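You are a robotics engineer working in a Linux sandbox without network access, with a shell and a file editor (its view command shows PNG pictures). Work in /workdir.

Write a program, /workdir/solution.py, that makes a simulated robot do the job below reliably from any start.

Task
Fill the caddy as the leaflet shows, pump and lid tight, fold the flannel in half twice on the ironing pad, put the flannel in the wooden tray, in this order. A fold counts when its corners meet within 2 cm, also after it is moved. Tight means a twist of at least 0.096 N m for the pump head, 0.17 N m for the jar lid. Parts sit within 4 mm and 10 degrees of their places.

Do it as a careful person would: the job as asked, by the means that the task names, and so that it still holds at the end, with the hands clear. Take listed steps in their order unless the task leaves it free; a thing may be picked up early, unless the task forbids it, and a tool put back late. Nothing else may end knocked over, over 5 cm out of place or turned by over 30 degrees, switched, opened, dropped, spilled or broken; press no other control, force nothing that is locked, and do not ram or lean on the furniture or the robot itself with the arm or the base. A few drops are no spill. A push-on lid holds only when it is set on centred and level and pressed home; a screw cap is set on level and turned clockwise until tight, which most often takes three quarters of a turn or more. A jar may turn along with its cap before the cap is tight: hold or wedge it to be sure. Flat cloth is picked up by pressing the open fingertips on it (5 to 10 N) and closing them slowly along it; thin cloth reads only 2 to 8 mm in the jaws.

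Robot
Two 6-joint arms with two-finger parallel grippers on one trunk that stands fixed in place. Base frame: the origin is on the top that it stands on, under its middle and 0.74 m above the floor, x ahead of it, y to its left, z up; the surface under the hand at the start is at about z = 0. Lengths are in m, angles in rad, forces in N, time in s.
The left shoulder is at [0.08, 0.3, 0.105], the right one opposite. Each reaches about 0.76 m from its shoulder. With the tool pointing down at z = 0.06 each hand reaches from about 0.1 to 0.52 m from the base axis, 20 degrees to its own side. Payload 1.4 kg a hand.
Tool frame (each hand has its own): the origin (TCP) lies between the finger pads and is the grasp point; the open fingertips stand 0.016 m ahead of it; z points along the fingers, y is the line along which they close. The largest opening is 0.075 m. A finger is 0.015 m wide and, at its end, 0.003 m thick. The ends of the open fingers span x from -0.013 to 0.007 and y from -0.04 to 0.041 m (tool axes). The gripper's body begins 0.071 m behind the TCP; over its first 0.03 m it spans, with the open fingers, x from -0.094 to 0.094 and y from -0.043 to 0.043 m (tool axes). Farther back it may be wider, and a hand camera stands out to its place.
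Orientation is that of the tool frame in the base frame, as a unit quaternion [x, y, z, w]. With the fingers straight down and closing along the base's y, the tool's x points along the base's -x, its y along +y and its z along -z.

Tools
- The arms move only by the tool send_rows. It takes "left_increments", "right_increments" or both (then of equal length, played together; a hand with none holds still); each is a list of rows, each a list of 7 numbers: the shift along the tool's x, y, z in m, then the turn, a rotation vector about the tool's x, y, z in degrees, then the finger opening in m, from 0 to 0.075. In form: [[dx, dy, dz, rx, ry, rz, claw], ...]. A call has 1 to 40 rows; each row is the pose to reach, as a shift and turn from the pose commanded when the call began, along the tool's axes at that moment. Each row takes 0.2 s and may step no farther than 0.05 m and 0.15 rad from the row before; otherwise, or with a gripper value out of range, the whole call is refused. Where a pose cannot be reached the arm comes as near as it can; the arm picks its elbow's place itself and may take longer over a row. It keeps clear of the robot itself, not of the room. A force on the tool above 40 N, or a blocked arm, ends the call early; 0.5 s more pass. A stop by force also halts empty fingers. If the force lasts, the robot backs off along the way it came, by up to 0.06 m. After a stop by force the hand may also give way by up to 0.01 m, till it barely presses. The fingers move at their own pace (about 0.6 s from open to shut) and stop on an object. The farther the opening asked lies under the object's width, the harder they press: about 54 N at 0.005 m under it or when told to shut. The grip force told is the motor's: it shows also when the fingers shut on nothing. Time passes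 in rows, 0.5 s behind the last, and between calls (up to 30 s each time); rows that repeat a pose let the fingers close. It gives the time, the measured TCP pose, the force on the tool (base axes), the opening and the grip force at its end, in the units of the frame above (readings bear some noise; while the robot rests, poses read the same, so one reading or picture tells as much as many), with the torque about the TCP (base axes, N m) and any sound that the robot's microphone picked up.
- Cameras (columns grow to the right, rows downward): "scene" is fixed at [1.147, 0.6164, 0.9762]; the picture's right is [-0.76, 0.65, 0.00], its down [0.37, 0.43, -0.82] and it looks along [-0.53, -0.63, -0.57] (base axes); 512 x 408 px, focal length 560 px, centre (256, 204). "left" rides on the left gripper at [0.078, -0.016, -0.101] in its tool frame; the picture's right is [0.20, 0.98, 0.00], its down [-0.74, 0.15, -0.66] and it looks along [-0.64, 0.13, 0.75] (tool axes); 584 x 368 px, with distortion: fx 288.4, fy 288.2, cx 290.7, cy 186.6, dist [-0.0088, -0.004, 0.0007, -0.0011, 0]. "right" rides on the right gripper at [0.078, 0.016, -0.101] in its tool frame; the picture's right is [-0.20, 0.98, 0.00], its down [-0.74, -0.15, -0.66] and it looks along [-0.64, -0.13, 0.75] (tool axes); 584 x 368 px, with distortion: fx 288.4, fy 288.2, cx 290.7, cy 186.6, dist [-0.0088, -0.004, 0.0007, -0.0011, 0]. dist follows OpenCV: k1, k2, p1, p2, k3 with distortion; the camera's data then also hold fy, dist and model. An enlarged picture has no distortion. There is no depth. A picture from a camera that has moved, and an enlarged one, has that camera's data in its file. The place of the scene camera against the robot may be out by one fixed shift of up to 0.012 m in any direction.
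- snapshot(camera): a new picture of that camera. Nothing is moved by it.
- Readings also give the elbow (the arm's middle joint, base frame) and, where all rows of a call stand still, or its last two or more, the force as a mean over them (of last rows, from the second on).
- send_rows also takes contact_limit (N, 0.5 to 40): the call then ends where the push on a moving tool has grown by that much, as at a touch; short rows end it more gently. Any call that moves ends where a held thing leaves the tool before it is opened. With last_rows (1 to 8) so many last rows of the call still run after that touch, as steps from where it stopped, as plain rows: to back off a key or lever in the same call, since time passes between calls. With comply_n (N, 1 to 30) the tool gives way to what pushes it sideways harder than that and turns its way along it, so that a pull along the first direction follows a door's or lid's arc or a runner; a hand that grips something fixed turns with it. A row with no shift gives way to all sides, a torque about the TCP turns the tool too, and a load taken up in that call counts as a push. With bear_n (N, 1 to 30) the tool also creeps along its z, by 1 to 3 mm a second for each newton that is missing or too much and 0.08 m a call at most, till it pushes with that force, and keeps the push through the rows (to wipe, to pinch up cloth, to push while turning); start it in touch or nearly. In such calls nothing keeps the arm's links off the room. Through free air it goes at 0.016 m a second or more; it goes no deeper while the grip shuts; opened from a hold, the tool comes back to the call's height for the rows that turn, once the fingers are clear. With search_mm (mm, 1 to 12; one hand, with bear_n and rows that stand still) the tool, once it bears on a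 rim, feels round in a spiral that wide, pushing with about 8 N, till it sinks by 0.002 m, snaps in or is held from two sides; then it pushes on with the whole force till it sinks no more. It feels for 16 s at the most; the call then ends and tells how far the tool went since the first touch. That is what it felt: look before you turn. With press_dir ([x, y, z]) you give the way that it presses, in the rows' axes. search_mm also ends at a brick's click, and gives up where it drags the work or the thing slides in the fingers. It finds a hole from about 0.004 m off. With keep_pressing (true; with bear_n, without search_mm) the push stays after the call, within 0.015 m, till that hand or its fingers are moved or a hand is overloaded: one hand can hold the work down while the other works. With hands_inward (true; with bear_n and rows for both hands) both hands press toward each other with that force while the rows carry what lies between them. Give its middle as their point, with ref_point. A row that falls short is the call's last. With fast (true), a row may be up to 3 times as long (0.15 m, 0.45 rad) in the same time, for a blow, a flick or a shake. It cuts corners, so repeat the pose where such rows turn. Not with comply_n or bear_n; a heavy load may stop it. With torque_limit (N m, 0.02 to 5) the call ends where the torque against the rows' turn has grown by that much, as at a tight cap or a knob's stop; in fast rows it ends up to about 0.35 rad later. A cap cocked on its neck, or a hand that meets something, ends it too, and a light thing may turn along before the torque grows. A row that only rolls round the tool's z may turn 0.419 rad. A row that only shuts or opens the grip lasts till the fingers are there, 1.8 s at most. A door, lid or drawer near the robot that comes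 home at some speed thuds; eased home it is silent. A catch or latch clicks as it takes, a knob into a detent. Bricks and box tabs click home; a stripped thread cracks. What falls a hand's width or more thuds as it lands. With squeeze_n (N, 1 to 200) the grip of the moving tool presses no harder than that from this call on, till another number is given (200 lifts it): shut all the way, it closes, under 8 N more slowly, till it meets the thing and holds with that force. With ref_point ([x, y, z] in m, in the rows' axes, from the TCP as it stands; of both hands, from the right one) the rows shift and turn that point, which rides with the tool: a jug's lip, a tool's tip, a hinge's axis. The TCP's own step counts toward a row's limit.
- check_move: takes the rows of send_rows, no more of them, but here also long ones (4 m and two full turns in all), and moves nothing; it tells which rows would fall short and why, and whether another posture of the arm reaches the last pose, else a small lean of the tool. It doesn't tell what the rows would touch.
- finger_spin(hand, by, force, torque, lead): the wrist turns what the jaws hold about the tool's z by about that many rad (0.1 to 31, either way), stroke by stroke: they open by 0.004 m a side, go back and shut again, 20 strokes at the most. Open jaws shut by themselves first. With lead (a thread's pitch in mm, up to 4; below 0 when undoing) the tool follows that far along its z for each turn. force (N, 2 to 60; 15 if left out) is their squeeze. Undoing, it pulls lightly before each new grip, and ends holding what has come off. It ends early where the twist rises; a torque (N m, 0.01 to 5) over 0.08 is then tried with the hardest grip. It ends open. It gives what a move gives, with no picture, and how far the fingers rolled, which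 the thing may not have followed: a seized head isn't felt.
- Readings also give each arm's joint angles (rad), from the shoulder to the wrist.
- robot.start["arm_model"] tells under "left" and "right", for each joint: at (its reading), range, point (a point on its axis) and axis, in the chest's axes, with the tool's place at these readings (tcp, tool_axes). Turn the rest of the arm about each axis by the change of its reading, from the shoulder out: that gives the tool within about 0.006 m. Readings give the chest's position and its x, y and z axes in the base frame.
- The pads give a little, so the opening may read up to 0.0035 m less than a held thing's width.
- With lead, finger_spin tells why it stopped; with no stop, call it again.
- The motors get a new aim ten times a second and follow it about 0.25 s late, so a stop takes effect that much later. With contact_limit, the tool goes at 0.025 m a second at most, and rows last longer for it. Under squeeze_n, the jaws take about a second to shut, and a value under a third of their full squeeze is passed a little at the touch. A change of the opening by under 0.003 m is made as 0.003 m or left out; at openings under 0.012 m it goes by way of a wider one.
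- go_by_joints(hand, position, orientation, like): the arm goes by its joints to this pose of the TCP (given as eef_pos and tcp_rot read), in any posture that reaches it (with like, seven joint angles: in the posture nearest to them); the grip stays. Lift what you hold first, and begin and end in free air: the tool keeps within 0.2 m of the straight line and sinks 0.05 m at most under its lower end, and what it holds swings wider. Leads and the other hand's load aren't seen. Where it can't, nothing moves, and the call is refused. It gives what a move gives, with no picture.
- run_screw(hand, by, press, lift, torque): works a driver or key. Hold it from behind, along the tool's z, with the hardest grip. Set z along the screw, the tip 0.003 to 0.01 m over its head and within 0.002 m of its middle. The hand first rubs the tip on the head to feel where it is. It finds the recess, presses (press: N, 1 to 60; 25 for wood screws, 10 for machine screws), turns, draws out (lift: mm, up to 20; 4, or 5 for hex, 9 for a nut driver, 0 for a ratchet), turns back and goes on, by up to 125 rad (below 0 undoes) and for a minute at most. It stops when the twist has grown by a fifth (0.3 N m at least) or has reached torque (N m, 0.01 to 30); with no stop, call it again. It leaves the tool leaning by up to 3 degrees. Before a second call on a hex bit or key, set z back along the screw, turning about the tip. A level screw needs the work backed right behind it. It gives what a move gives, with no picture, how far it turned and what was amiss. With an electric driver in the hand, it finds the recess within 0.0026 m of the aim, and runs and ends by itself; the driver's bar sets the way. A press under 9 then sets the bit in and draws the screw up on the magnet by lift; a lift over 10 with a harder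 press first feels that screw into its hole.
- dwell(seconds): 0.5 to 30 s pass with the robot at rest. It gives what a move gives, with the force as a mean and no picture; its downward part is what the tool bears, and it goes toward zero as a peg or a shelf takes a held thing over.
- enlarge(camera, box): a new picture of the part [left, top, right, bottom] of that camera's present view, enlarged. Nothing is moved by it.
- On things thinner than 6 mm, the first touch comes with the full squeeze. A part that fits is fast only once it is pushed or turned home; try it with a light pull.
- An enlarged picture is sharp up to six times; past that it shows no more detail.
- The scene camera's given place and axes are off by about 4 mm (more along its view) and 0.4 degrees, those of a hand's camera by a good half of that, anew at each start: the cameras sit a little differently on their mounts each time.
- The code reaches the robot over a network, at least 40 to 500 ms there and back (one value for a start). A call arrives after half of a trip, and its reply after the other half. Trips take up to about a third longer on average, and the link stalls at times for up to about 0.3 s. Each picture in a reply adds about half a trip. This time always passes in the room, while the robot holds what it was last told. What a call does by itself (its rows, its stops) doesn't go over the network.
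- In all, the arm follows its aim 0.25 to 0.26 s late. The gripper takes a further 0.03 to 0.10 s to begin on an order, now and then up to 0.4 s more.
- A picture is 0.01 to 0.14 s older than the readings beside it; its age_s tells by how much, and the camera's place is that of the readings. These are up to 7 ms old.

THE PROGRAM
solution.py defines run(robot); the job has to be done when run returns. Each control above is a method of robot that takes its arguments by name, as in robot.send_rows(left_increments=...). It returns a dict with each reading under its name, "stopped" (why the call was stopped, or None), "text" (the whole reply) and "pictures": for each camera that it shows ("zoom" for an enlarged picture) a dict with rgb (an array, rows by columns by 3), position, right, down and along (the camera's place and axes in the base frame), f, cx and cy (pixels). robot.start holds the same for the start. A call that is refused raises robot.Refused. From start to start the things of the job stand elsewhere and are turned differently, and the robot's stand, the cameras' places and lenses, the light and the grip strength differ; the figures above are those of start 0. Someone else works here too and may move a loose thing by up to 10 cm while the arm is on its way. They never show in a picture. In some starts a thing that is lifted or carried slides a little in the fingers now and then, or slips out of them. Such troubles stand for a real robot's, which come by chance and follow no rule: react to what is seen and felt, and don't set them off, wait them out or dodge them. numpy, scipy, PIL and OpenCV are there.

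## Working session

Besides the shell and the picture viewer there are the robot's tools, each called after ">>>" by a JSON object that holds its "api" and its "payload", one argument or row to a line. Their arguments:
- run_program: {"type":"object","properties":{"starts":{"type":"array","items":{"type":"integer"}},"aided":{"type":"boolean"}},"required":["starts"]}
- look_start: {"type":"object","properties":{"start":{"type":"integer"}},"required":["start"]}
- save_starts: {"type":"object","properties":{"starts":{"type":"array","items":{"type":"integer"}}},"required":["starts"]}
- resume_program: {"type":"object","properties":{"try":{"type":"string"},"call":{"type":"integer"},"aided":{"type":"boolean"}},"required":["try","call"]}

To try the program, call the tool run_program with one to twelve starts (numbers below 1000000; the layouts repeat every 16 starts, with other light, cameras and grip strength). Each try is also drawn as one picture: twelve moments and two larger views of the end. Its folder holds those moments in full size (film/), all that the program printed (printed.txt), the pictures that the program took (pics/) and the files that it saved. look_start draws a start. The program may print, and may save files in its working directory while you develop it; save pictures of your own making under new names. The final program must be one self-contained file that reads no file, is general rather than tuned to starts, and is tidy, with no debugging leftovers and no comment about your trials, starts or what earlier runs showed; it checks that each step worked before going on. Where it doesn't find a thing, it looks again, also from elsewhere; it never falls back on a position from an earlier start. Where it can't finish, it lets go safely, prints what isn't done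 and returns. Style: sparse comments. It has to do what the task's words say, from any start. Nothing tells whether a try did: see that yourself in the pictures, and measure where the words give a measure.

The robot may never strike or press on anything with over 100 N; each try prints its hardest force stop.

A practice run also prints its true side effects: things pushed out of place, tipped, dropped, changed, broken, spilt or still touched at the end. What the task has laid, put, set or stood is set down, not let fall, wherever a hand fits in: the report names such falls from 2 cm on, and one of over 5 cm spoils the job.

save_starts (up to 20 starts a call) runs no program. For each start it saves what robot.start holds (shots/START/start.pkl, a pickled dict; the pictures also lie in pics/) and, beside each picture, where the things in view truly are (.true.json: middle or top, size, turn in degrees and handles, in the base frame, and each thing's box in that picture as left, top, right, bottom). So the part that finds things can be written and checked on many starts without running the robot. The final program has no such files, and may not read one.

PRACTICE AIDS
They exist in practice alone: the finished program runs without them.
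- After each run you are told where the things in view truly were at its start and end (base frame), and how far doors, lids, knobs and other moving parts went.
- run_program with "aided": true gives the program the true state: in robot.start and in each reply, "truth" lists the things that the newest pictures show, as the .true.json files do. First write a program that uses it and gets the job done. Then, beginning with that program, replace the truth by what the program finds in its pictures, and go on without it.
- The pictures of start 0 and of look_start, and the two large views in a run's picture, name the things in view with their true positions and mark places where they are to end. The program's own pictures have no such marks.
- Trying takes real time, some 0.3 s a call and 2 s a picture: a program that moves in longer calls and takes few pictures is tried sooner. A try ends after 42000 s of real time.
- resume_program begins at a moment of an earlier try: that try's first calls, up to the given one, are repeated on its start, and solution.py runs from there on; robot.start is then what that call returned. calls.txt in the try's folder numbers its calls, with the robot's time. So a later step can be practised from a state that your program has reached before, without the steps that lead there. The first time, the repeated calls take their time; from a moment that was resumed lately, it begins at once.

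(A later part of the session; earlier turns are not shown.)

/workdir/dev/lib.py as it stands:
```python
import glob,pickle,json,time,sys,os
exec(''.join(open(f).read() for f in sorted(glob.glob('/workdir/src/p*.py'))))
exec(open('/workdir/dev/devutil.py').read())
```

>>> {"api": "run_program", "payload": {
  "starts": [2,6,7,24,9,12,15,21,3,10],
  "aided": true
}}

```text
start 2: the program ran to its end; ended at 1925 s after 876 calls; force stops 0; side effects: none; picture: runs/036_start2/film.png
truly, at the start (base frame, m): dispenser bottle middle [0.325, -0.729, 0.049], turned 102.0 degrees; hand cream jar middle [0.349, -0.558, 0.021], turned 85.0 degrees; tealight holder middle [0.42, -0.645, 0.017], turned 90.0 degrees; red tealight middle [0.42, -0.585, 0.008], turned 90.0 degrees; amber glass shade middle [0.433, -0.519, 0.028], turned 72.0 degrees; soap dish middle [0.504, -0.678, 0.008], turned 171.0 degrees; slatted soap rest middle [0.344, -0.487, 0.008], turned 85.0 degrees; honey soap middle [0.51, -0.549, 0.011], turned -178.0 degrees; pump head middle [0.345, -0.637, 0.051], turned 105.0 degrees; jar lid middle [0.416, -0.758, 0.007], turned 69.0 degrees; flannel middle [0.319, -0.263, 0.025], its own corners [[0.473, -0.4, 0.026], [0.458, -0.119, 0.027], [0.174, -0.13, 0.025], [0.19, -0.411, 0.025]], 100% lying open; ironing pad top [0.321, -0.264, 0.022], turned 91.0 degrees; wooden tray top [0.23, 0.053, 0.005], turned 79.0 degrees; bamboo caddy middle [0.23, -0.615, 0.009], turned 90.0 degrees; pump block middle [0.339, -0.638, 0.027], turned 105.0 degrees; caddy leaflet middle [-0.012, -0.643, 0.133], turned 91.0 degrees
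truly, at the end (base frame, m): dispenser bottle middle [0.229, -0.717, 0.055], turned 100.0 degrees; hand cream jar middle [0.229, -0.649, 0.027], turned -13.0 degrees; tealight holder middle [0.229, -0.583, 0.023], turned 60.0 degrees; red tealight middle [0.229, -0.584, 0.04], turned -97.0 degrees; amber glass shade middle [0.229, -0.584, 0.06], turned 34.0 degrees; soap dish middle [0.23, -0.513, 0.014], turned -92.0 degrees; slatted soap rest middle [0.229, -0.513, 0.025], turned 88.0 degrees; honey soap middle [0.23, -0.513, 0.044], turned 88.0 degrees; pump head middle [0.235, -0.716, 0.088], turned 92.0 degrees; jar lid middle [0.229, -0.649, 0.045], turned 46.0 degrees; flannel middle [0.319, -0.263, 0.025], its own corners [[0.473, -0.4, 0.026], [0.458, -0.119, 0.027], [0.174, -0.13, 0.025], [0.19, -0.411, 0.025]], 100% lying open; ironing pad top [0.321, -0.264, 0.022], turned 91.0 degrees; wooden tray top [0.23, 0.053, 0.005], turned 79.0 degrees; bamboo caddy middle [0.23, -0.615, 0.009], turned 90.0 degrees; pump block middle [0.339, -0.637, 0.027], turned 105.0 degrees; caddy leaflet middle [-0.012, -0.643, 0.133], turned 91.0 degrees

start 6: the program ran to its end; ended at 1344 s after 726 calls; force stops 0; side effects: none; picture: runs/036_start6/film.png
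truly, at the start (base frame, m): dispenser bottle middle [0.325, -0.703, 0.049], turned 98.0 degrees; hand cream jar middle [0.335, -0.545, 0.021], turned 90.0 degrees; tealight holder middle [0.416, -0.648, 0.017], turned 94.0 degrees; red tealight middle [0.46, -0.57, 0.008], turned 87.0 degrees; amber glass shade middle [0.431, -0.503, 0.028], turned 94.0 degrees; soap dish middle [0.505, -0.705, 0.008], turned -176.0 degrees; slatted soap rest middle [0.351, -0.48, 0.008], turned 89.0 degrees; honey soap middle [0.505, -0.487, 0.011], turned -163.0 degrees; pump head middle [0.327, -0.621, 0.051], turned 89.0 degrees; jar lid middle [0.415, -0.758, 0.007], turned 102.0 degrees; flannel middle [0.305, -0.259, 0.025], its own corners [[0.457, -0.4, 0.026], [0.447, -0.119, 0.027], [0.163, -0.124, 0.025], [0.173, -0.405, 0.025]], 100% lying open; ironing pad top [0.307, -0.261, 0.022], turned 90.0 degrees; wooden tray top [0.304, 0.09, 0.005], turned 118.0 degrees; bamboo caddy middle [0.23, -0.615, 0.009], turned 90.0 degrees; pump block middle [0.321, -0.621, 0.027], turned 89.0 degrees; caddy leaflet middle [0.065, -0.688, 0.133], turned 89.0 degrees
truly, at the end (base frame, m): dispenser bottle middle [0.234, -0.734, 0.055], turned 89.0 degrees; hand cream jar middle [0.235, -0.666, 0.027], turned -41.0 degrees; tealight holder middle [0.235, -0.6, 0.023], turned 115.0 degrees; red tealight middle [0.46, -0.57, 0.008], turned 87.0 degrees; amber glass shade middle [0.431, -0.503, 0.028], turned 94.0 degrees; soap dish middle [0.505, -0.705, 0.008], turned -176.0 degrees; slatted soap rest middle [0.351, -0.48, 0.008], turned 89.0 degrees; honey soap middle [0.505, -0.487, 0.011], turned -163.0 degrees; pump head middle [0.24, -0.734, 0.088], turned 90.0 degrees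; jar lid middle [0.235, -0.666, 0.045], turned 176.0 degrees; flannel middle [0.305, -0.259, 0.025], its own corners [[0.457, -0.4, 0.026], [0.447, -0.119, 0.027], [0.163, -0.124, 0.025], [0.173, -0.405, 0.025]], 100% lying open; ironing pad top [0.307, -0.261, 0.022], turned 90.0 degrees; wooden tray top [0.304, 0.09, 0.005], turned 118.0 degrees; pump block middle [0.321, -0.62, 0.027], turned 89.0 degrees; wooden tray middle [0.304, 0.09, 0.015], turned 118.0 degrees; bamboo caddy middle [0.234, -0.632, 0.009], turned 89.0 degrees
in run
    try: globals().get('experiment',_run)(Spy(robot))
         ~~~~~~~~~~~~~~~~~~~~~~~~~~~~~~~~^^^^^^^^^^^^
  File "solution.py", line 2138, in experiment
    for n in PARTS: C.install(n)
                    ~~~~~~~~~^^^
  File "solution.py", line 2038, in g
    t0=time.process_time();log('>',n,*[x for x in a if isinstance(x,(str,float,int))]);r=f(self,*a,**k)
                                                                                         ~^^^^^^^^^^^^^
  File "solution.py", line 1653, in install
    raise Trouble(reason)
<run_path>.Trouble: the dish does not stay in its place

start 7: the program ran to its end; ended at 1231 s after 608 calls; force stops 0; side effects: none; picture: runs/036_start7/film.png
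truly, at the start (base frame, m): dispenser bottle middle [0.333, -0.716, 0.049], turned 86.0 degrees; hand cream jar middle [0.352, -0.552, 0.021], turned 91.0 degrees; tealight holder middle [0.409, -0.647, 0.017], turned 85.0 degrees; red tealight middle [0.414, -0.581, 0.008], turned 95.0 degrees; amber glass shade middle [0.431, -0.51, 0.028], turned 100.0 degrees; soap dish middle [0.496, -0.726, 0.008], turned 179.0 degrees; slatted soap rest middle [0.351, -0.488, 0.008], turned 92.0 degrees; honey soap middle [0.514, -0.53, 0.011], turned 173.0 degrees; pump head middle [0.327, -0.627, 0.051], turned 90.0 degrees; jar lid middle [0.41, -0.717, 0.007], turned 90.0 degrees; flannel middle [0.294, -0.261, 0.025], its own corners [[0.449, -0.398, 0.026], [0.432, -0.117, 0.027], [0.149, -0.129, 0.025], [0.165, -0.41, 0.025]], 100% lying open; ironing pad top [0.295, -0.262, 0.022], turned 91.0 degrees; wooden tray top [0.348, 0.072, 0.005], turned 123.0 degrees; bamboo caddy middle [0.23, -0.615, 0.009], turned 90.0 degrees; pump block middle [0.321, -0.627, 0.027], turned 90.0 degrees; caddy leaflet middle [0.011, -0.652, 0.133], turned 90.0 degrees
truly, at the end (base frame, m): dispenser bottle middle [0.23, -0.718, 0.055], turned 71.0 degrees; hand cream jar middle [0.231, -0.652, 0.027], turned 110.0 degrees; tealight holder middle [0.231, -0.586, 0.023], turned 24.0 degrees; amber glass shade middle [0.431, -0.51, 0.028], turned 100.0 degrees; soap dish middle [0.496, -0.726, 0.008], turned 179.0 degrees; slatted soap rest middle [0.351, -0.488, 0.008], turned 92.0 degrees; honey soap middle [0.514, -0.53, 0.011], turned 173.0 degrees; pump head middle [0.236, -0.718, 0.088], turned 90.0 degrees; jar lid middle [0.231, -0.652, 0.045], turned 127.0 degrees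; flannel middle [0.294, -0.261, 0.025], its own corners [[0.449, -0.398, 0.026], [0.432, -0.117, 0.027], [0.149, -0.129, 0.025], [0.165, -0.41, 0.025]], 100% lying open; ironing pad top [0.295, -0.262, 0.022], turned 91.0 degrees; wooden tray top [0.348, 0.072, 0.005], turned 123.0 degrees; pump block middle [0.321, -0.627, 0.027], turned 90.0 degrees; wooden tray middle [0.348, 0.072, 0.015], turned 123.0 degrees; bamboo caddy middle [0.231, -0.617, 0.009], turned 89.0 degrees
in run
    try: globals().get('experiment',_run)(Spy(robot))
         ~~~~~~~~~~~~~~~~~~~~~~~~~~~~~~~~^^^^^^^^^^^^
  File "solution.py", line 2138, in experiment
    for n in PARTS: C.install(n)
                    ~~~~~~~~~^^^
  File "solution.py", line 2038, in g
    t0=time.process_time();log('>',n,*[x for x in a if isinstance(x,(str,float,int))]);r=f(self,*a,**k)
                                                                                         ~^^^^^^^^^^^^^
  File "solution.py", line 1653, in install
    raise Trouble(reason)
<run_path>.Trouble: the dish does not stay in its place

start 24: the program ran to its end; ended at 550 s after 308 calls; force stops 0; side effects: none; picture: runs/036_start24/film.png
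truly, at the start (base frame, m): dispenser bottle middle [0.334, -0.735, 0.049], turned 72.0 degrees; hand cream jar middle [0.324, -0.549, 0.021], turned 89.0 degrees; tealight holder middle [0.42, -0.645, 0.017], turned 90.0 degrees; red tealight middle [0.389, -0.557, 0.008], turned 92.0 degrees; amber glass shade middle [0.503, -0.478, 0.028], turned 102.0 degrees; soap dish middle [0.5, -0.672, 0.008], turned -174.0 degrees; slatted soap rest middle [0.368, -0.467, 0.008], turned 83.0 degrees; honey soap middle [0.499, -0.572, 0.011], turned 177.0 degrees; pump head middle [0.338, -0.639, 0.051], turned 97.0 degrees; jar lid middle [0.447, -0.761, 0.007], turned 76.0 degrees; flannel middle [0.331, -0.259, 0.025], its own corners [[0.482, -0.399, 0.026], [0.472, -0.118, 0.027], [0.188, -0.123, 0.025], [0.198, -0.405, 0.025]], 100% lying open; ironing pad top [0.332, -0.26, 0.022], turned 90.0 degrees; wooden tray top [0.367, 0.056, 0.005], turned 73.0 degrees; bamboo caddy middle [0.23, -0.615, 0.009], turned 90.0 degrees; caddy leaflet middle [0.011, -0.67, 0.133], turned 95.0 degrees; pump block middle [0.332, -0.639, 0.027], turned 97.0 degrees
truly, at the end (base frame, m): dispenser bottle middle [0.231, -0.715, 0.055], turned 39.0 degrees; hand cream jar middle [0.324, -0.549, 0.021], turned 89.0 degrees; tealight holder middle [0.42, -0.645, 0.017], turned 90.0 degrees; red tealight middle [0.389, -0.557, 0.008], turned 92.0 degrees; amber glass shade middle [0.503, -0.478, 0.028], turned 102.0 degrees; soap dish middle [0.5, -0.672, 0.008], turned -174.0 degrees; slatted soap rest middle [0.368, -0.467, 0.008], turned 83.0 degrees; honey soap middle [0.499, -0.572, 0.011], turned 177.0 degrees; pump head middle [0.237, -0.714, 0.091], turned 104.0 degrees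; jar lid middle [0.447, -0.761, 0.007], turned 76.0 degrees; flannel middle [0.331, -0.259, 0.025], its own corners [[0.482, -0.399, 0.026], [0.472, -0.118, 0.027], [0.188, -0.123, 0.025], [0.198, -0.405, 0.025]], 100% lying open; ironing pad top [0.332, -0.26, 0.022], turned 90.0 degrees; wooden tray top [0.367, 0.056, 0.005], turned 73.0 degrees; bamboo caddy middle [0.23, -0.615, 0.009], turned 90.0 degrees; pump block middle [0.332, -0.639, 0.027], turned 97.0 degrees; caddy leaflet middle [0.011, -0.67, 0.133], turned 95.0 degrees
e 2049, in run
    try: globals().get('experiment',_run)(Spy(robot))
         ~~~~~~~~~~~~~~~~~~~~~~~~~~~~~~~~^^^^^^^^^^^^
  File "solution.py", line 2138, in experiment
    for n in PARTS: C.install(n)
                    ~~~~~~~~~^^^
  File "solution.py", line 2038, in g
    t0=time.process_time();log('>',n,*[x for x in a if isinstance(x,(str,float,int))]);r=f(self,*a,**k)
                                                                                         ~^^^^^^^^^^^^^
  File "solution.py", line 1653, in install
    raise Trouble(reason)
<run_path>.Trouble: the pump does not get tight

start 9: the program ran to its end; ended at 1871 s after 981 calls; force stops 0; side effects: none; picture: runs/036_start9/film.png
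truly, at the start (base frame, m): dispenser bottle middle [0.281, -0.802, 0.049], turned 83.0 degrees; hand cream jar middle [0.271, -0.609, 0.021], turned 88.0 degrees; tealight holder middle [0.365, -0.698, 0.017], turned 89.0 degrees; red tealight middle [0.369, -0.622, 0.008], turned 78.0 degrees; amber glass shade middle [0.383, -0.537, 0.028], turned 81.0 degrees; soap dish middle [0.45, -0.766, 0.008], turned 173.0 degrees; slatted soap rest middle [0.281, -0.537, 0.008], turned 84.0 degrees; honey soap middle [0.441, -0.649, 0.011], turned 157.0 degrees; pump head middle [0.292, -0.682, 0.051], turned 92.0 degrees; jar lid middle [0.369, -0.805, 0.007], turned 70.0 degrees; flannel middle [0.312, -0.304, 0.025], its own corners [[0.474, -0.432, 0.026], [0.442, -0.153, 0.027], [0.159, -0.181, 0.025], [0.191, -0.46, 0.025]], 100% lying open; ironing pad top [0.313, -0.305, 0.022], turned 94.0 degrees; wooden tray top [0.19, 0.039, 0.005], turned 94.0 degrees; bamboo caddy middle [0.18, -0.665, 0.009], turned 90.0 degrees; caddy leaflet middle [-0.083, -0.624, 0.133], turned 91.0 degrees; pump block middle [0.285, -0.682, 0.027], turned 92.0 degrees
truly, at the end (base frame, m): dispenser bottle middle [0.153, -0.781, 0.055], turned 53.0 degrees; hand cream jar middle [0.161, -0.716, 0.027], turned 88.0 degrees; tealight holder middle [0.168, -0.65, 0.023], turned 23.0 degrees; red tealight middle [0.167, -0.651, 0.04], turned 49.0 degrees; amber glass shade middle [0.168, -0.65, 0.06], turned 120.0 degrees; soap dish middle [0.177, -0.579, 0.014], turned -96.0 degrees; slatted soap rest middle [0.177, -0.578, 0.025], turned 84.0 degrees; honey soap middle [0.175, -0.578, 0.044], turned 84.0 degrees; pump head middle [0.16, -0.782, 0.088], turned 84.0 degrees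; jar lid middle [0.161, -0.716, 0.045], turned -40.0 degrees; flannel middle [0.312, -0.304, 0.025], its own corners [[0.474, -0.432, 0.026], [0.442, -0.153, 0.027], [0.159, -0.181, 0.025], [0.191, -0.46, 0.025]], 100% lying open; ironing pad top [0.313, -0.305, 0.022], turned 94.0 degrees; wooden tray top [0.19, 0.039, 0.005], turned 94.0 degrees; bamboo caddy middle [0.166, -0.68, 0.009], turned 84.0 degrees; pump block middle [0.285, -0.681, 0.027], turned 92.0 degrees; caddy leaflet middle [-0.083, -0.624, 0.133], turned 91.0 degrees

start 12: the program ran to its end; ended at 388 s after 177 calls; force stops 0; side effects: wr pump is still touched; picture: runs/036_start12/film.png
truly, at the start (base frame, m): dispenser bottle middle [0.296, -0.75, 0.049], turned 95.0 degrees; hand cream jar middle [0.277, -0.589, 0.021], turned 87.0 degrees; tealight holder middle [0.37, -0.695, 0.017], turned 90.0 degrees; red tealight middle [0.465, -0.555, 0.008], turned 90.0 degrees; amber glass shade middle [0.394, -0.552, 0.028], turned 97.0 degrees; soap dish middle [0.447, -0.75, 0.008], turned -168.0 degrees; slatted soap rest middle [0.285, -0.522, 0.008], turned 90.0 degrees; honey soap middle [0.45, -0.641, 0.011], turned 178.0 degrees; pump head middle [0.285, -0.668, 0.051], turned 82.0 degrees; jar lid middle [0.341, -0.822, 0.007], turned 100.0 degrees; flannel middle [0.309, -0.305, 0.025], its own corners [[0.464, -0.442, 0.026], [0.446, -0.161, 0.027], [0.163, -0.174, 0.025], [0.181, -0.455, 0.025]], 100% lying open; ironing pad top [0.31, -0.306, 0.022], turned 91.0 degrees; wooden tray top [0.226, 0.045, 0.005], turned 119.0 degrees; caddy leaflet middle [-0.034, -0.693, 0.133], turned 90.0 degrees; bamboo caddy middle [0.18, -0.665, 0.009], turned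 90.0 degrees; pump block middle [0.279, -0.667, 0.027], turned 82.0 degrees
truly, at the end (base frame, m): dispenser bottle middle [0.181, -0.767, 0.055], turned 109.0 degrees; hand cream jar middle [0.277, -0.589, 0.021], turned 87.0 degrees; tealight holder middle [0.37, -0.695, 0.017], turned 90.0 degrees; red tealight middle [0.465, -0.555, 0.008], turned 90.0 degrees; amber glass shade middle [0.394, -0.552, 0.028], turned 97.0 degrees; soap dish middle [0.447, -0.75, 0.008], turned -168.0 degrees; slatted soap rest middle [0.285, -0.522, 0.008], turned 90.0 degrees; honey soap middle [0.45, -0.641, 0.011], turned 178.0 degrees; pump head middle [0.284, -0.699, 0.097], turned -32.0 degrees; jar lid middle [0.341, -0.822, 0.007], turned 100.0 degrees; flannel middle [0.309, -0.305, 0.025], its own corners [[0.464, -0.442, 0.026], [0.446, -0.161, 0.027], [0.163, -0.174, 0.025], [0.181, -0.455, 0.025]], 100% lying open; ironing pad top [0.31, -0.306, 0.022], turned 91.0 degrees; wooden tray top [0.226, 0.045, 0.005], turned 119.0 degrees; pump block middle [0.286, -0.685, 0.027], turned 79.0 degrees; bamboo caddy middle [0.18, -0.665, 0.009], turned 90.0 degrees; caddy leaflet middle [-0.034, -0.693, 0.133], turned 90.0 degrees
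tion.py", line 983, in <genexpr>
    return all(self.send(self.rows(path[i:i + 40], trust * (i == 0)), **options) for i in range(0, len(path), 40))
               ~~~~~~~~~^^^^^^^^^^^^^^^^^^^^^^^^^^^^^^^^^^^^^^^^^^^^^^^^^^^^^^^^
  File "solution.py", line 976, in send
    self.moved(rows, order(self.robot, {self: rows}, **options), loaded)
                     ~~~~~^^^^^^^^^^^^^^^^^^^^^^^^^^^^^^^^^^^^^
  File "solution.py", line 1094, in order
    raise Trouble('a move was refused: %s' % error) from None
<run_path>.Trouble: a move was refused: row 1 steps farther than a row can; nothing moved

start 15: the program ran to its end; ended at 2049 s after 1004 calls; force stops 0; side effects: none; picture: runs/036_start15/film.png
truly, at the start (base frame, m): dispenser bottle middle [0.281, -0.749, 0.049], turned 91.0 degrees; hand cream jar middle [0.273, -0.589, 0.021], turned 89.0 degrees; tealight holder middle [0.364, -0.697, 0.017], turned 86.0 degrees; red tealight middle [0.387, -0.636, 0.008], turned 89.0 degrees; amber glass shade middle [0.378, -0.568, 0.028], turned 98.0 degrees; soap dish middle [0.459, -0.74, 0.008], turned 177.0 degrees; slatted soap rest middle [0.284, -0.525, 0.008], turned 90.0 degrees; honey soap middle [0.449, -0.634, 0.011], turned -171.0 degrees; pump head middle [0.29, -0.666, 0.051], turned 91.0 degrees; jar lid middle [0.372, -0.81, 0.007], turned 58.0 degrees; flannel middle [0.299, -0.311, 0.025], its own corners [[0.455, -0.446, 0.026], [0.435, -0.166, 0.027], [0.152, -0.18, 0.025], [0.171, -0.461, 0.025]], 100% lying open; ironing pad top [0.3, -0.312, 0.022], turned 92.0 degrees; wooden tray top [0.211, 0.019, 0.005], turned 111.0 degrees; caddy leaflet middle [0.008, -0.746, 0.133], turned 91.0 degrees; bamboo caddy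 middle [0.18, -0.665, 0.009], turned 90.0 degrees; pump block middle [0.283, -0.666, 0.027], turned 91.0 degrees
truly, at the end (base frame, m): dispenser bottle middle [0.171, -0.762, 0.055], turned -95.0 degrees; hand cream jar middle [0.18, -0.697, 0.027], turned -76.0 degrees; tealight holder middle [0.186, -0.631, 0.023], turned 64.0 degrees; red tealight middle [0.186, -0.63, 0.04], turned 104.0 degrees; amber glass shade middle [0.185, -0.63, 0.06], turned 137.0 degrees; soap dish middle [0.194, -0.561, 0.014], turned -96.0 degrees; slatted soap rest middle [0.194, -0.561, 0.025], turned 84.0 degrees; honey soap middle [0.194, -0.564, 0.044], turned -97.0 degrees; pump head middle [0.165, -0.761, 0.088], turned -103.0 degrees; jar lid middle [0.18, -0.697, 0.045], turned 68.0 degrees; flannel middle [0.299, -0.311, 0.025], its own corners [[0.455, -0.446, 0.026], [0.435, -0.166, 0.027], [0.152, -0.18, 0.025], [0.171, -0.461, 0.025]], 100% lying open; ironing pad top [0.3, -0.312, 0.022], turned 92.0 degrees; wooden tray top [0.211, 0.019, 0.005], turned 111.0 degrees; bamboo caddy middle [0.183, -0.662, 0.009], turned 84.0 degrees; pump block middle [0.283, -0.665, 0.027], turned 91.0 degrees; caddy leaflet middle [0.008, -0.746, 0.133], turned 91.0 degrees

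start 21: the program ran to its end; ended at 1190 s after 679 calls; force stops 0; side effects: none; picture: runs/036_start21/film.png
truly, at the start (base frame, m): dispenser bottle middle [0.344, -0.704, 0.049], turned 110.0 degrees; hand cream jar middle [0.33, -0.542, 0.021], turned 86.0 degrees; tealight holder middle [0.422, -0.648, 0.017], turned 89.0 degrees; red tealight middle [0.437, -0.567, 0.008], turned 52.0 degrees; amber glass shade middle [0.429, -0.47, 0.028], turned 73.0 degrees; soap dish middle [0.502, -0.695, 0.008], turned -170.0 degrees; slatted soap rest middle [0.338, -0.457, 0.008], turned 84.0 degrees; honey soap middle [0.513, -0.497, 0.011], turned 167.0 degrees; pump head middle [0.348, -0.619, 0.051], turned 93.0 degrees; jar lid middle [0.423, -0.746, 0.007], turned 97.0 degrees; flannel middle [0.309, -0.246, 0.025], its own corners [[0.465, -0.381, 0.026], [0.446, -0.101, 0.027], [0.162, -0.115, 0.025], [0.181, -0.396, 0.025]], 100% lying open; ironing pad top [0.31, -0.247, 0.022], turned 91.0 degrees; wooden tray top [0.295, 0.084, 0.005], turned 77.0 degrees; bamboo caddy middle [0.23, -0.615, 0.009], turned 90.0 degrees; pump block middle [0.342, -0.619, 0.027], turned 93.0 degrees; caddy leaflet middle [0.002, -0.656, 0.133], turned 100.0 degrees
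truly, at the end (base frame, m): dispenser bottle middle [0.28, -0.716, 0.031], turned -72.0 degrees; hand cream jar middle [0.33, -0.542, 0.021], turned 86.0 degrees; tealight holder middle [0.422, -0.648, 0.017], turned 89.0 degrees; red tealight middle [0.437, -0.567, 0.008], turned 52.0 degrees; amber glass shade middle [0.429, -0.47, 0.028], turned 73.0 degrees; soap dish middle [0.502, -0.695, 0.008], turned -170.0 degrees; slatted soap rest middle [0.338, -0.457, 0.008], turned 84.0 degrees; honey soap middle [0.513, -0.497, 0.011], turned 167.0 degrees; pump head middle [0.312, -0.709, 0.024], turned -55.0 degrees; jar lid middle [0.423, -0.746, 0.007], turned 97.0 degrees; flannel middle [0.309, -0.246, 0.025], its own corners [[0.465, -0.381, 0.026], [0.446, -0.101, 0.027], [0.162, -0.115, 0.025], [0.181, -0.396, 0.025]], 100% lying open; ironing pad top [0.31, -0.247, 0.022], turned 91.0 degrees; wooden tray top [0.295, 0.084, 0.005], turned 77.0 degrees; bamboo caddy middle [0.206, -0.629, 0.009], turned 81.0 degrees; caddy leaflet middle [0.002, -0.656, 0.133], turned 100.0 degrees; pump block middle [0.342, -0.618, 0.027], turned 93.0 degrees
e 2049, in run
    try: globals().get('experiment',_run)(Spy(robot))
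         ~~~~~~~~~~~~~~~~~~~~~~~~~~~~~~~~^^^^^^^^^^^^
  File "solution.py", line 2138, in experiment
    for n in PARTS: C.install(n)
                    ~~~~~~~~~^^^
  File "solution.py", line 2038, in g
    t0=time.process_time();log('>',n,*[x for x in a if isinstance(x,(str,float,int))]);r=f(self,*a,**k)
                                                                                         ~^^^^^^^^^^^^^
  File "solution.py", line 1653, in install
    raise Trouble(reason)
<run_path>.Trouble: the pump does not get tight

start 3: the program ran to its end; ended at 1075 s after 628 calls; force stops 0; side effects: none; picture: runs/036_start3/film.png
truly, at the start (base frame, m): dispenser bottle middle [0.351, -0.719, 0.049], turned 86.0 degrees; hand cream jar middle [0.326, -0.539, 0.021], turned 94.0 degrees; tealight holder middle [0.42, -0.645, 0.017], turned 90.0 degrees; red tealight middle [0.42, -0.585, 0.008], turned 90.0 degrees; amber glass shade middle [0.429, -0.517, 0.028], turned 86.0 degrees; soap dish middle [0.497, -0.669, 0.008], turned 178.0 degrees; slatted soap rest middle [0.345, -0.467, 0.008], turned 88.0 degrees; honey soap middle [0.505, -0.552, 0.011], turned 168.0 degrees; pump head middle [0.342, -0.618, 0.051], turned 81.0 degrees; jar lid middle [0.448, -0.753, 0.007], turned 89.0 degrees; flannel middle [0.293, -0.262, 0.025], its own corners [[0.444, -0.402, 0.026], [0.434, -0.121, 0.027], [0.15, -0.127, 0.025], [0.16, -0.408, 0.025]], 100% lying open; ironing pad top [0.294, -0.263, 0.022], turned 90.0 degrees; wooden tray top [0.255, 0.064, 0.005], turned 81.0 degrees; bamboo caddy middle [0.23, -0.615, 0.009], turned 90.0 degrees; pump block middle [0.336, -0.617, 0.027], turned 81.0 degrees; caddy leaflet middle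 [-0.015, -0.64, 0.133], turned 81.0 degrees
truly, at the end (base frame, m): dispenser bottle middle [0.166, -0.755, 0.025], turned -152.0 degrees; hand cream jar middle [0.326, -0.539, 0.021], turned 94.0 degrees; tealight holder middle [0.42, -0.645, 0.017], turned 90.0 degrees; red tealight middle [0.42, -0.585, 0.008], turned 90.0 degrees; amber glass shade middle [0.429, -0.517, 0.028], turned 86.0 degrees; soap dish middle [0.497, -0.669, 0.008], turned 178.0 degrees; slatted soap rest middle [0.345, -0.467, 0.008], turned 88.0 degrees; honey soap middle [0.505, -0.552, 0.011], turned 168.0 degrees; pump head middle [0.176, -0.786, 0.023], turned 29.0 degrees; jar lid middle [0.448, -0.753, 0.007], turned 89.0 degrees; flannel middle [0.293, -0.262, 0.025], its own corners [[0.444, -0.402, 0.026], [0.434, -0.121, 0.027], [0.15, -0.127, 0.025], [0.16, -0.408, 0.025]], 100% lying open; ironing pad top [0.294, -0.263, 0.022], turned 90.0 degrees; wooden tray top [0.255, 0.064, 0.005], turned 81.0 degrees; bamboo caddy middle [0.236, -0.584, 0.009], turned 83.0 degrees; pump block middle [0.336, -0.616, 0.027], turned 81.0 degrees; caddy leaflet middle [-0.015, -0.64, 0.133], turned 81.0 degrees
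e 2049, in run
    try: globals().get('experiment',_run)(Spy(robot))
         ~~~~~~~~~~~~~~~~~~~~~~~~~~~~~~~~^^^^^^^^^^^^
  File "solution.py", line 2138, in experiment
    for n in PARTS: C.install(n)
                    ~~~~~~~~~^^^
  File "solution.py", line 2038, in g
    t0=time.process_time();log('>',n,*[x for x in a if isinstance(x,(str,float,int))]);r=f(self,*a,**k)
                                                                                         ~^^^^^^^^^^^^^
  File "solution.py", line 1653, in install
    raise Trouble(reason)
<run_path>.Trouble: the pump does not get tight

start 10: the program ran to its end; ended at 1708 s after 915 calls; force stops 0; side effects: none; picture: runs/036_start10/film.png
truly, at the start (base frame, m): dispenser bottle middle [0.279, -0.804, 0.049], turned 103.0 degrees; hand cream jar middle [0.3, -0.628, 0.021], turned 100.0 degrees; tealight holder middle [0.37, -0.695, 0.017], turned 90.0 degrees; red tealight middle [0.432, -0.601, 0.008], turned 97.0 degrees; amber glass shade middle [0.373, -0.519, 0.028], turned 116.0 degrees; soap dish middle [0.449, -0.786, 0.008], turned -176.0 degrees; slatted soap rest middle [0.285, -0.504, 0.008], turned 93.0 degrees; honey soap middle [0.456, -0.527, 0.011], turned -179.0 degrees; pump head middle [0.29, -0.717, 0.051], turned 106.0 degrees; jar lid middle [0.376, -0.803, 0.007], turned 87.0 degrees; flannel middle [0.322, -0.287, 0.025], its own corners [[0.473, -0.428, 0.026], [0.463, -0.147, 0.027], [0.179, -0.151, 0.025], [0.189, -0.433, 0.025]], 100% lying open; ironing pad top [0.323, -0.288, 0.022], turned 90.0 degrees; wooden tray top [0.339, 0.036, 0.005], turned 94.0 degrees; bamboo caddy middle [0.18, -0.665, 0.009], turned 90.0 degrees; caddy leaflet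 middle [-0.031, -0.724, 0.133], turned 90.0 degrees; pump block middle [0.284, -0.718, 0.027], turned 106.0 degrees
truly, at the end (base frame, m): dispenser bottle middle [0.154, -0.775, 0.055], turned 48.0 degrees; hand cream jar middle [0.16, -0.707, 0.027], turned -57.0 degrees; tealight holder middle [0.165, -0.641, 0.023], turned 2.0 degrees; red tealight middle [0.165, -0.642, 0.04], turned 61.0 degrees; amber glass shade middle [0.165, -0.642, 0.06], turned 163.0 degrees; soap dish middle [0.173, -0.571, 0.014], turned -95.0 degrees; slatted soap rest middle [0.173, -0.571, 0.025], turned 85.0 degrees; honey soap middle [0.174, -0.571, 0.044], turned 85.0 degrees; pump head middle [0.16, -0.776, 0.088], turned 82.0 degrees; jar lid middle [0.16, -0.707, 0.045], turned 161.0 degrees; flannel middle [0.322, -0.287, 0.025], its own corners [[0.473, -0.428, 0.026], [0.463, -0.147, 0.027], [0.179, -0.151, 0.025], [0.189, -0.433, 0.025]], 100% lying open; ironing pad top [0.323, -0.288, 0.022], turned 90.0 degrees; wooden tray top [0.339, 0.036, 0.005], turned 94.0 degrees; bamboo caddy middle [0.163, -0.673, 0.009], turned 84.0 degrees; pump block middle [0.284, -0.718, 0.027], turned 106.0 degrees; caddy leaflet middle [-0.031, -0.724, 0.133], turned 90.0 degrees
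```

```bash
cd /workdir; for s in 3 21 24 12; do echo "== $s"; grep -E "@ |MOVED" runs/036_start$s/log.txt | sed -E 's/ cpu [0-9.]+//; s/(MOVED \[[^]]*\]).*ERR/\1 ERR/' | cut -c1-130 | head -24; done
```

```text
== 3
[6 12] @ V 3
[9 19] look#3 MOVED ['bottle'] ERR bottle[-4  4  0] jar[-3  4  0] holder[-3  4 -1] tealight[-4  4  0] shade[-3  5 -1] dish[-3  4  
[23 53] @ UNSTEADY [ 1.6 -0.   0.9]
[60 116] @ LOW bott o1.5 p 11.7 11.9 6.2 ok [-1,0,0] t0 [230,-615]90
[108 216] @ LOW pump o1.5 p 6.9 7.1 6.8 6.8 6.9 7.1 6.8 FAIL [4,-2,7] t1 [230,-615]90
[134 262] @ LOW pump o0.0 p 0.7 ok [0,0,1] t1 [230,-615]90
[136 271] @ TW pump 120 N8 0.02 before 56 [230,-615]90
[152 306] @ TW pump 65 N8 0.01 before 299 [230,-615]90
[169 348] @ TW pump 145 N8 0.05 before 235 [230,-615]90
[183 383] @ TW pump 145 N8 0.01 before 91 [230,-615]90
[199 417] @ TW pump 70 N8 0.04 before 307 [230,-615]90
[216 460] @ TW pump 145 N22 0.05 before 238 [230,-615]90
[230 488] @ UNSTEADY [-1.5  1.2 -1.7]
[248 520] @ TW pump 145 N22 0.18 before 93 [230,-615]90
[266 563] @ TW pump 145 N22 0.23 before 57 [232,-615]83
[284 603] @ TW pump 39 N8 0.19 before 54 [236,-584]83
[291 609] look#49 MOVED ['caddy'] ERR bottle[-1 12 -5] jar[-3  5  0] holder[-3  4 -1] tealight[-3  5  0] shade[-3  5 -1] dish[-3  
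[300 628] @ UNSTEADY [ -1.5 -10.9   9.5]
[626 1073] @ !! the pump does not get tight
[626 1073] @ !! the pump does not get tight
[628 1073] @ END bot[-49,-76,60] pum[-35,-106,44] jar[84,92,42] lid[231,-106,14] hol[190,-68,33] dis[269,-154,16] res[94,28,16] te
== 21
[6 11] @ V 5
[36 64] @ LOW bott o1.5 p 6.2 ok [-1,1,-1] t1 [230,-615]90
[86 168] @ LOW pump o1.5 p 7.3 7.0 6.9 7.3 6.9 7.1 7.2 FAIL [2,-1,7] t1 [230,-615]90
[119 239] @ LOW pump o0.0 p 7.7 7.7 7.6 7.1 7.4 7.7 7.6 FAIL [4,-2,8] t1 [230,-615]90
[148 292] @ LOW pump o0.0 p 7.5 7.5 7.8 0.8 ok [-1,0,0] t0 [230,-615]90
[150 302] @ TW pump 130 N8 0.06 before 338 [230,-615]90
[164 328] @ TW pump 40 N8 0.04 before 209 [230,-615]90
[179 366] @ TW pump 150 N8 0.05 before 169 [230,-615]90
[193 401] @ TW pump 150 N8 0.01 before 20 [230,-615]90
[208 430] @ TW pump 55 N8 0.03 before 231 [230,-615]90
[226 474] @ TW pump 150 N22 0.02 before 177 [230,-615]90
[246 520] @ TW pump 150 N22 0.12 before 27 [230,-615]90
[267 569] @ TW pump 150 N22 0.28 before 338 [230,-615]90
[286 613] @ TW pump 150 N8 0.06 before 337 [230,-615]90
[305 656] @ TW pump 150 N8 0.12 before 339 [206,-629]81
[309 659] look#47 MOVED ['caddy'] ERR bottle[-96 -15  24] jar[-4 -3  0] holder[-5 -3 -1] tealight[-5 -2  0] shade[-4 -2 -1] dish[-
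[677 1189] @ !! the pump does not get tight
[677 1189] @ !! the pump does not get tight
[679 1189] @ END bot[87,28,79] pum[117,40,59] jar[109,141,42] lid[233,-46,14] hol[216,-15,33] dis[303,-121,16] res[103,89,16] tea[
== 24
[6 11] @ V 8
[45 107] @ LOW bott o0.0 p 12.7 12.5 12.5 12.5 12.7 12.1 12.5 FAIL [0,0,12] t0 [230,-615]90
[55 123] @ UNSTEADY [-1.7 -0.6 -0.2]
[62 132] @ LOW bott o0.0 p 6.7 ok [0,1,0] t1 [230,-615]90
[100 210] @ UNSTEADY [ 1.2  1.2 -0.2]
[116 252] @ LOW pump o0.0 p 7.7 7.6 7.5 7.7 7.5 7.5 7.5 FAIL [3,-1,8] t1 [230,-615]90
[147 320] @ LOW pump o0.0 p 7.5 7.4 7.8 7.2 7.3 7.4 7.4 FAIL [2,-1,7] t1 [230,-615]90
[164 352] @ UNSTEADY [-1.  -0.2 -2.1]
[171 361] @ LOW pump o0.0 p 1.0 ok [0,0,1] t0 [230,-615]90
[173 371] @ TW pump 120 N8 0.02 before 37 [230,-615]90
[190 406] @ TW pump 55 N8 0.04 before 279 [230,-615]90
[206 446] @ TW pump 130 N8 0.05 before 223 [230,-615]90
[221 474] @ TW pump 25 N8 0.04 before 94 [230,-615]90
[237 501] @ UNSTEADY [-2.   0.  -0.7]
[256 529] @ TW pump 5 N8 0.03 before 69 [230,-615]90
[306 532] @ !! the pump does not get tight
[306 532] @ !! the pump does not get tight
[308 532] @ END bot[1,2,104] pum[7,3,134] jar[94,102,42] lid[217,-110,14] hol[190,-60,33] dis[270,-159,16] res[138,46,16] tea[159,
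== 12
[6 11] @ V 12
[41 80] @ LOW bott o0.0 p 12.1 11.9 3.6 ok [0,0,1] t0 [180,-665]90
[89 183] @ LOW pump o0.0 p 5.3 5.0 5.3 5.3 5.4 5.4 5.3 FAIL [3,-2,5] t1 [180,-665]90
[121 254] @ LOW pump o0.0 p 5.2 4.9 5.2 5.0 4.9 5.0 5.0 FAIL [3,0,5] t1 [180,-665]90
[155 332] @ LOW pump o0.0 p 6.4 6.7 6.7 6.9 7.0 6.9 6.9 FAIL [2,-2,7] t1 [180,-665]90
[156 335] @ !! the pump does not go into its place
[167 362] @ UNSTEADY [  5.3 -16.6  29.4]
[169 362] look#26 MOVED ['block'] ERR bottle[-11   0   0] jar[-9 -1  0] holder[-10  -1  -1] tealight[-10   0   0] shade[-9  0 -1] 
[172 383] @ UNSTEADY [  8.9 -25.4  49.5]
[174 383] @ !! a move was refused: row 1 steps farther than a row can; nothing moved
[176 383] @ END bot[1,0,104] pum[104,68,143] jar[97,112,42] lid[161,-121,14] hol[190,-60,33] dis[267,-187,16] res[105,41,16] tea[2
```

```bash
cd /workdir; sed -n '/^\[262 /,/^\[292 /p' runs/036_start3/log.txt | grep -v "shiver trust" | cut -c1-210 | sed -E 's/ cpu [0-9.]+//' | head -50
```

```text
[262 547]    send_rows 13 {} r p[ 222.7 -718.   122.7] F[ 0.4  0.7 -0.3] M[0. 0. 0.] w69.8 g0  
[263 550]    send_rows 10 {} r p[ 224.2 -718.1  124.2] F[-0.1  1.  -0.6] M[ 0.01 -0.01  0.01] w69.8 g0  
[264 552]    send_rows 2 {'squeeze_n': 200} r p[ 224.2 -715.7  124.9] F[ 0.8 -0.1  0.3] M[ 0.07 -0.06 -0.02] w32.2 g53  
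[264 552] < grasp True
[265 560]    send_rows 40 {} r p[ 241.  -740.3  118.3] F[ 0.4 -4.2 18.9] M[-0.16  0.06  0.23] w32.2 g54  
[266 563]    send_rows 8 {} r p[ 236.  -729.9  123.6] F[-1.3 -1.5 -0.3] M[-0.17  0.01 -0.05] w32.2 g54  
[266 563] @ TW pump 145 N22 0.23 before 57 [232,-615]83
[266 563] > release bottle
[267 564]    send_rows 2 {} r p[ 230.9 -721.5  122.6] F[ 0.4  0.2 -0.7] M[-0.08  0.   -0.02] w70.4 g0  
[268 566]    send_rows 6 {} r p[ 253.4 -703.8  154.2] F[ 4.4 -3.1  0.6] M[ 0.06 -0.07 -0.01] w70.4 g0  
[268 566] < release None
[270 566] look#45  cad5 lea7 bot1 pum5 fin10 || cad5 lea10 bot2 pum5 ERR bottle[6 2 0] jar[-3  5  0] holder[-3  4 -1] tealight[-4  5  0] shade[-3  5 -1] dish[-3  4  0] rest[-3  5  0] soap[-3  6  0] lid[
[270 566] > sweep pump
[270 566] < sweep 2.5307274153917776 Grip(m9.9 pitch38 yaw-0 side0 way[0. 0. 1.])
[270 566] > grasp pump
[271 575]    send_rows 30 {} r p[ 224.2 -716.5  171.4] F[ 0.7 -1.7  0.1] M[-0.02  0.04 -0.04] w70.4 g0  
[273 575] look#46  fla10 pad9 lid9 dis6 res10 hol5 tea7 jar5 soa5 blo10 sha6 pum7 fin10 || cad9 fla10 pad10 lea10 bot7 lid8 dis8 res10 hol9 tea8 jar7 soa7 blo9 sha7 pum5 ERR bottle[-4  4  0] jar[-3  5  
[274 581]    send_rows 13 {} r p[ 212.9 -713.6  164.6] F[ 0.5 -1.3  1.5] M[ 0.   -0.02  0.  ] w70.4 g0  
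[275 585]    send_rows 16 {} r p[ 213.3 -715.2  138.6] F[ 0.4  0.7 -0.3] M[-0.02  0.01 -0.03] w70.4 g0  
[276 588]    send_rows 9 {} r p[ 212.3 -714.1  138.4] F[ 0.4  0.5 -0.1] M[ 0.03  0.01 -0.01] w70.4 g0  
[277 590]    send_rows 9 {} r p[ 211.1 -716.1  138.3] F[-0.5  0.5 -0.8] M[-0.04  0.03 -0.01] w70.4 g0  
[279 590] look#47  cad10 bot9 jar5 blo10 pum9 fin10 || cad10 lea10 bot7 pum5 ERR bottle[-4  4  0] jar[-3  5  0] holder[-3  4 -1] tealight[-4  5  0] shade[-3  5 -1] dish[-3  4  0] rest[-3  5  0] soap[-3 
[280 594]    send_rows 13 {} r p[ 211.7 -715.6  125.2] F[ 1.4 -6.3  2.5] M[-0.05  0.01 -0.02] w70.4 g0  
[281 596]    send_rows 9 {} r p[ 212.8 -714.8  124.1] F[ 0.5 -0.4  0.2] M[ 0.01  0.   -0.05] w70.4 g0  
[282 598]    send_rows 2 {'squeeze_n': 200} r p[ 214.1 -715.6  124.4] F[ 0.4 -0.7  0.3] M[-0.02 -0.02  0.  ] w34.1 g54  
[282 598] < grasp True
[283 601]    send_rows 15 {} r p[ 209.  -709.5  121.8] F[-2.4 -0.6 10.1] M[0.11 0.11 0.19] w33.8 g54  
[284 603]    send_rows 5 {} r p[ 212.  -711.3  123.7] F[-0.9  3.3 -1.6] M[0.02 0.11 0.02] w33.8 g53  
[284 603] @ TW pump 39 N8 0.19 before 54 [236,-584]83
[284 603] > release bottle
[285 604]    send_rows 2 {} r p[ 216.1 -714.7  124.1] F[ 0.6 -1.5  0. ] M[ 0.06  0.06 -0.02] w69.8 g0  
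[286 606]    send_rows 5 {} r p[ 217.3 -713.8  167.2] F[-0.7  3.  -2.6] M[-0.07  0.01  0.03] w69.8 g0  
[286 606] < release None
[288 606] look#48  bot1 lid7 dis7 hol7 pum3 fin9 || cad3 lea10 bot1 pum4 ERR bottle[ -6 -18  -5] jar[-3  5  0] holder[-3  4 -1] tealight[-4  5  0] shade[-3  5 -1] dish[-3  4  0] rest[-3  5  0] soap[-3  
[288 606] > sweep pump
[288 606] < sweep 2.007128639793479 Grip(m11.0 pitch30 yaw-30 side0 way[0. 0. 1.])
[288 606] > grasp pump
[289 609]    send_rows 5 {} r p[ 216.  -712.4  169.6] F[-0.8  4.8 -1.2] M[-0.04  0.02 -0.01] w69.8 g0  
[291 609] look#49 MOVED ['caddy'] bot0 lid6 dis6 hol6 tea8 soa6 blo9 pum1 fin10 || cad9 fla10 pad10 lea10 bot2 lid8 dis8 res10 hol9 tea8 jar8 soa8 blo9 sha7 pum3 ERR bottle[-1 12 -5] jar[-3  5  0] holde
[291 609] < grasp False
[293 609] look#50  bot2 lid6 dis6 hol6 tea9 soa7 blo10 pum1 fin10 || cad10 lea9 bot1 pum2 ERR bottle[-1 12 -5] jar[-3  5  0] holder[-3  4 -1] tealight[-3  5  0] shade[-3  5 -1] dish[-3  4  0] rest[-3  5
[293 609] > sweep pump
[293 609] < sweep 2.0943951023931953 Grip(m11.1 pitch15 yaw-25 side0 way[0. 0. 1.])
[293 609] > grasp pump
[294 614]    send_rows 5 {} r p[ 221.2 -683.8  168.1] F[-1.4  2.3 -0.6] M[-0.02 -0.02 -0.04] w69.8 g0  
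[296 614] look#51  cad8 bot2 lid7 dis7 res3 hol7 tea7 jar7 soa7 blo9 sha5 pum1 fin10 || cad9 fla10 pad10 lea9 bot3 lid7 dis8 res10 hol8 tea8 jar8 soa8 blo9 sha8 pum3 ERR bottle[-1 12 -5] jar[-3  4  0] h
[297 618]    send_rows 12 {} r p[ 221.6 -684.   160.4] F[ 0.   1.3 -1. ] M[-0.02  0.02  0.  ] w69.8 g0  
[298 622]    send_rows 15 {} r p[ 219.8 -696.7  148.1] F[ 0.2 -0.6  3. ] M[-0.14  0.07 -0.05] w69.8 g1  
[299 625]    send_rows 14 {} r p[ 220.3 -694.9  147.2] F[-2.2  0.   5.2] M[-0.26  0.13 -0.05] w70.1 g1  
[300 628]    send_rows 14 {} r p[ 220.  -694.4  145.7] F[-1.9 -0.4  7. ] M[-0.34  0.2  -0.01] w70.1 g1  
```

```bash
cd /workdir; awk -F'[][ ]' '$2>=64 && $2<=92' runs/036_start12/log.txt | cut -c1-200 | sed -E 's/ cpu [0-9.]+//; s/send_rows //; s/ M\[[^]]*\]//; s/ +/ /g' | cut -c1-120 | head -64; cat dev/h1.py
```

```text
[64 120] look#13 bot7 lid8 dis6 hol7 soa0 blo6 pum10 || cad10 lea9 bot8 pum7 ERR bottle[-10 -1 0] jar[-9 -1 0] holder[-1
[65 124] 10 {} r p[ 180.3 -759.4 174.4] F[-0.4 3.6 -2.3] w29.9 g55 
[65 124] shiver trust 0 miss [ 0.1 0.9 -0.5]
[66 128] 19 {} r p[ 180.1 -760. 134.2] F[ 0.1 1.7 -0.5] w29.9 g55 
[66 128] shiver trust 0 miss [0.3 1. 0.3]
[67 130] 9 {} r p[ 179.3 -761.2 131.6] F[ 0.4 1.8 -1.1] w29.9 g55 
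[67 130] shiver trust 1 miss [-0.6 -0.2 -2.4]
[68 133] 10 {} r p[ 179.6 -760.9 137.7] F[ 0.5 1.2 -1.5] w29.9 g55 
[68 133] shiver trust 1 miss [-0.3 0. 3.7]
[70 133] look#14 bot10 || cad10 lea9 bot8 pum8 ERR bottle[-10 -1 0] jar[-9 -1 0] holder[-10 -1 -1] tealight[-10 0 0] sha
[71 137] 12 {} r p[ 180.2 -760. 130.6] F[-0.5 1.1 -1.3] w29.9 g55 
[71 137] shiver trust 0 miss [0.1 0.6 2.6]
[72 140] 10 {} r p[ 181. -761.3 128.1] F[-1.2 1.4 -0.6] w29.9 g55 
[72 140] shiver trust 1 miss [ 0.9 -0.8 0.1]
[73 142] 9 {} r p[ 179.8 -760.3 127.9] F[-1.1 -0.5 0. ] w29.9 g55 
[73 142] shiver trust 1 miss [-0.3 0.3 -0.1]
[75 142] look#15 cad9 bot10 || cad10 lea10 bot9 pum7 ERR bottle[-10 -1 0] jar[-9 -1 0] holder[-10 -1 -1] tealight[-10 0 
[76 147] 9 {} r p[ 179.5 -760.6 127.7] F[-0.3 0.2 -0.3] w29.9 g55 
[76 147] shiver trust 0 miss [-0.3 0.2 -0.6]
[77 150] 12 {} r p[ 180.7 -761.9 124.9] F[0.7 1.2 0.3] w29.7 g56 
[77 150] shiver trust 0 miss [ 1.1 -1.2 6.4]
[78 152] 10 {} r p[ 180.2 -761.5 125.5] F[-0.8 -1.3 1.1] w29.7 g55 
[78 152] shiver trust 0 miss [-0.7 -0.8 -2.8]
[79 155] 12 {} r p[ 182. -762. 124.6] F[-0.7 3.1 1.2] w29.7 g55 
[79 155] shiver trust 0 miss [ 1.2 -1.4 6.1]
[80 158] 10 {} r p[ 179.9 -759.8 127.3] F[-0.1 1. -0.3] w29.7 g54 
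[80 158] shiver trust 0 miss [-0.3 -0.1 -1. ]
[81 161] 12 {} r p[ 181.4 -761.5 124.9] F[ 0.9 -0.5 1.2] w29.7 g55 
[81 161] shiver trust 0 miss [ 1.4 -1.8 6.4]
[82 163] 10 {} r p[ 177.9 -760.5 127.5] F[-0.1 -1.4 -0.4] w29.7 g55 
[82 163] shiver trust 0 miss [-1.1 -0.6 -0.8]
[83 166] 12 {} r p[ 179. -761. 124.9] F[-0.9 -0.9 2.1] w29.7 g55 
[83 166] shiver trust 0 miss [ 0.1 -1.2 6.3]
[84 169] 10 {} r p[ 178. -761.2 126.6] F[-1.3 0.8 -0.5] w29.7 g55 
[84 169] shiver trust 0 miss [-0.5 -0.2 -1.8]
[85 172] 12 {} r p[ 178.8 -762. 125. ] F[-0.8 -0.7 1.9] w29.7 g55 
[85 172] shiver trust 0 miss [ 0.4 -1.1 6.4]
[86 174] 10 {} r p[ 178.8 -762. 128.9] F[ 0.5 -0.8 0.1] w29.7 g55 
[86 174] shiver trust 0 miss [-0.5 -0.1 0.6]
[87 177] 13 {} r p[ 179.8 -763. 125. ] F[-0.1 -1.2 2.9] w29.7 g55 
[87 177] shiver trust 0 miss [ 0.6 -1.1 6.4]
[88 180] 10 {} r p[ 179.3 -762.1 127.5] F[ 0.4 -0.1 -0.1] w29.7 g55 
[88 180] shiver trust 0 miss [-1.2 -0.3 -0.8]
[89 183] 12 {} r p[ 180.8 -763.5 124.9] F[-0.4 -0.4 1.7] w29.7 g55 
[89 183] shiver trust 0 miss [ 0.4 -1.8 6.3]
[89 183] @ LOW pump o0.0 p 5.3 5.0 5.3 5.3 5.4 5.4 5.3 FAIL [3,-2,5] t1 [180,-665]90
[90 186] 10 {} r p[ 179.7 -759.9 189.6] F[-0.8 3.8 -2.8] w29.7 g55 
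[91 186] 1 {} r p[ 179.7 -759.9 189.8] F[-0.1 2.6 -1.4] w29.7 g55 
exec(open('/workdir/dev/lib.py').read())
import re
def low(R,w,name):
    P=np.vstack([carry(F,np.array(FINGER[0])*MM) for F in R.fingers(R.pose,R.width)]);return carry(inv(w[name]),P)[:,2].min()*1000
for arg in sys.argv[1:]:
  d,name,ks=arg.split(':');base=PARTS[name].base;print(arg)
  for k in eval(ks):
    D=pickle.load(open('runs/%s/look%03d.pkl'%(d,k),'rb'));w,e,R,L,vs,truth=load_look('runs/'+d,k);b=low(R,w,name);e.look(vs)
    T={NAMES.get(n,'pump' if n=='pump head' else n):t for n,t in truth.items()}
    rel=inv(upright(w[base]@seat_of(name)))@w[name]
    s=(shift(np.array(T[base]['centre'])*[1,1,0])@turn(Z,np.radians(T[base]['yaw']-90))@seat_of(name))[:3,3]
    print(k,'map',(rel[:3,3]*1000).round(1),'t%.1f'%(tilt_of(rel)/DEG),'true',((np.array(T[name]['centre'])-s)[:2]*1000).round(),np.array(T[name]['foot_top_z'])*1000,'t',T[name]['tilt'],'map foot %.1f'%(w[name][2,3]*1000),'finger over foot %.1f -> %.1f'%(b,low(R,w,name)),'pitch %.0f'%(180-tilt_of(R.pose)/DEG))
```

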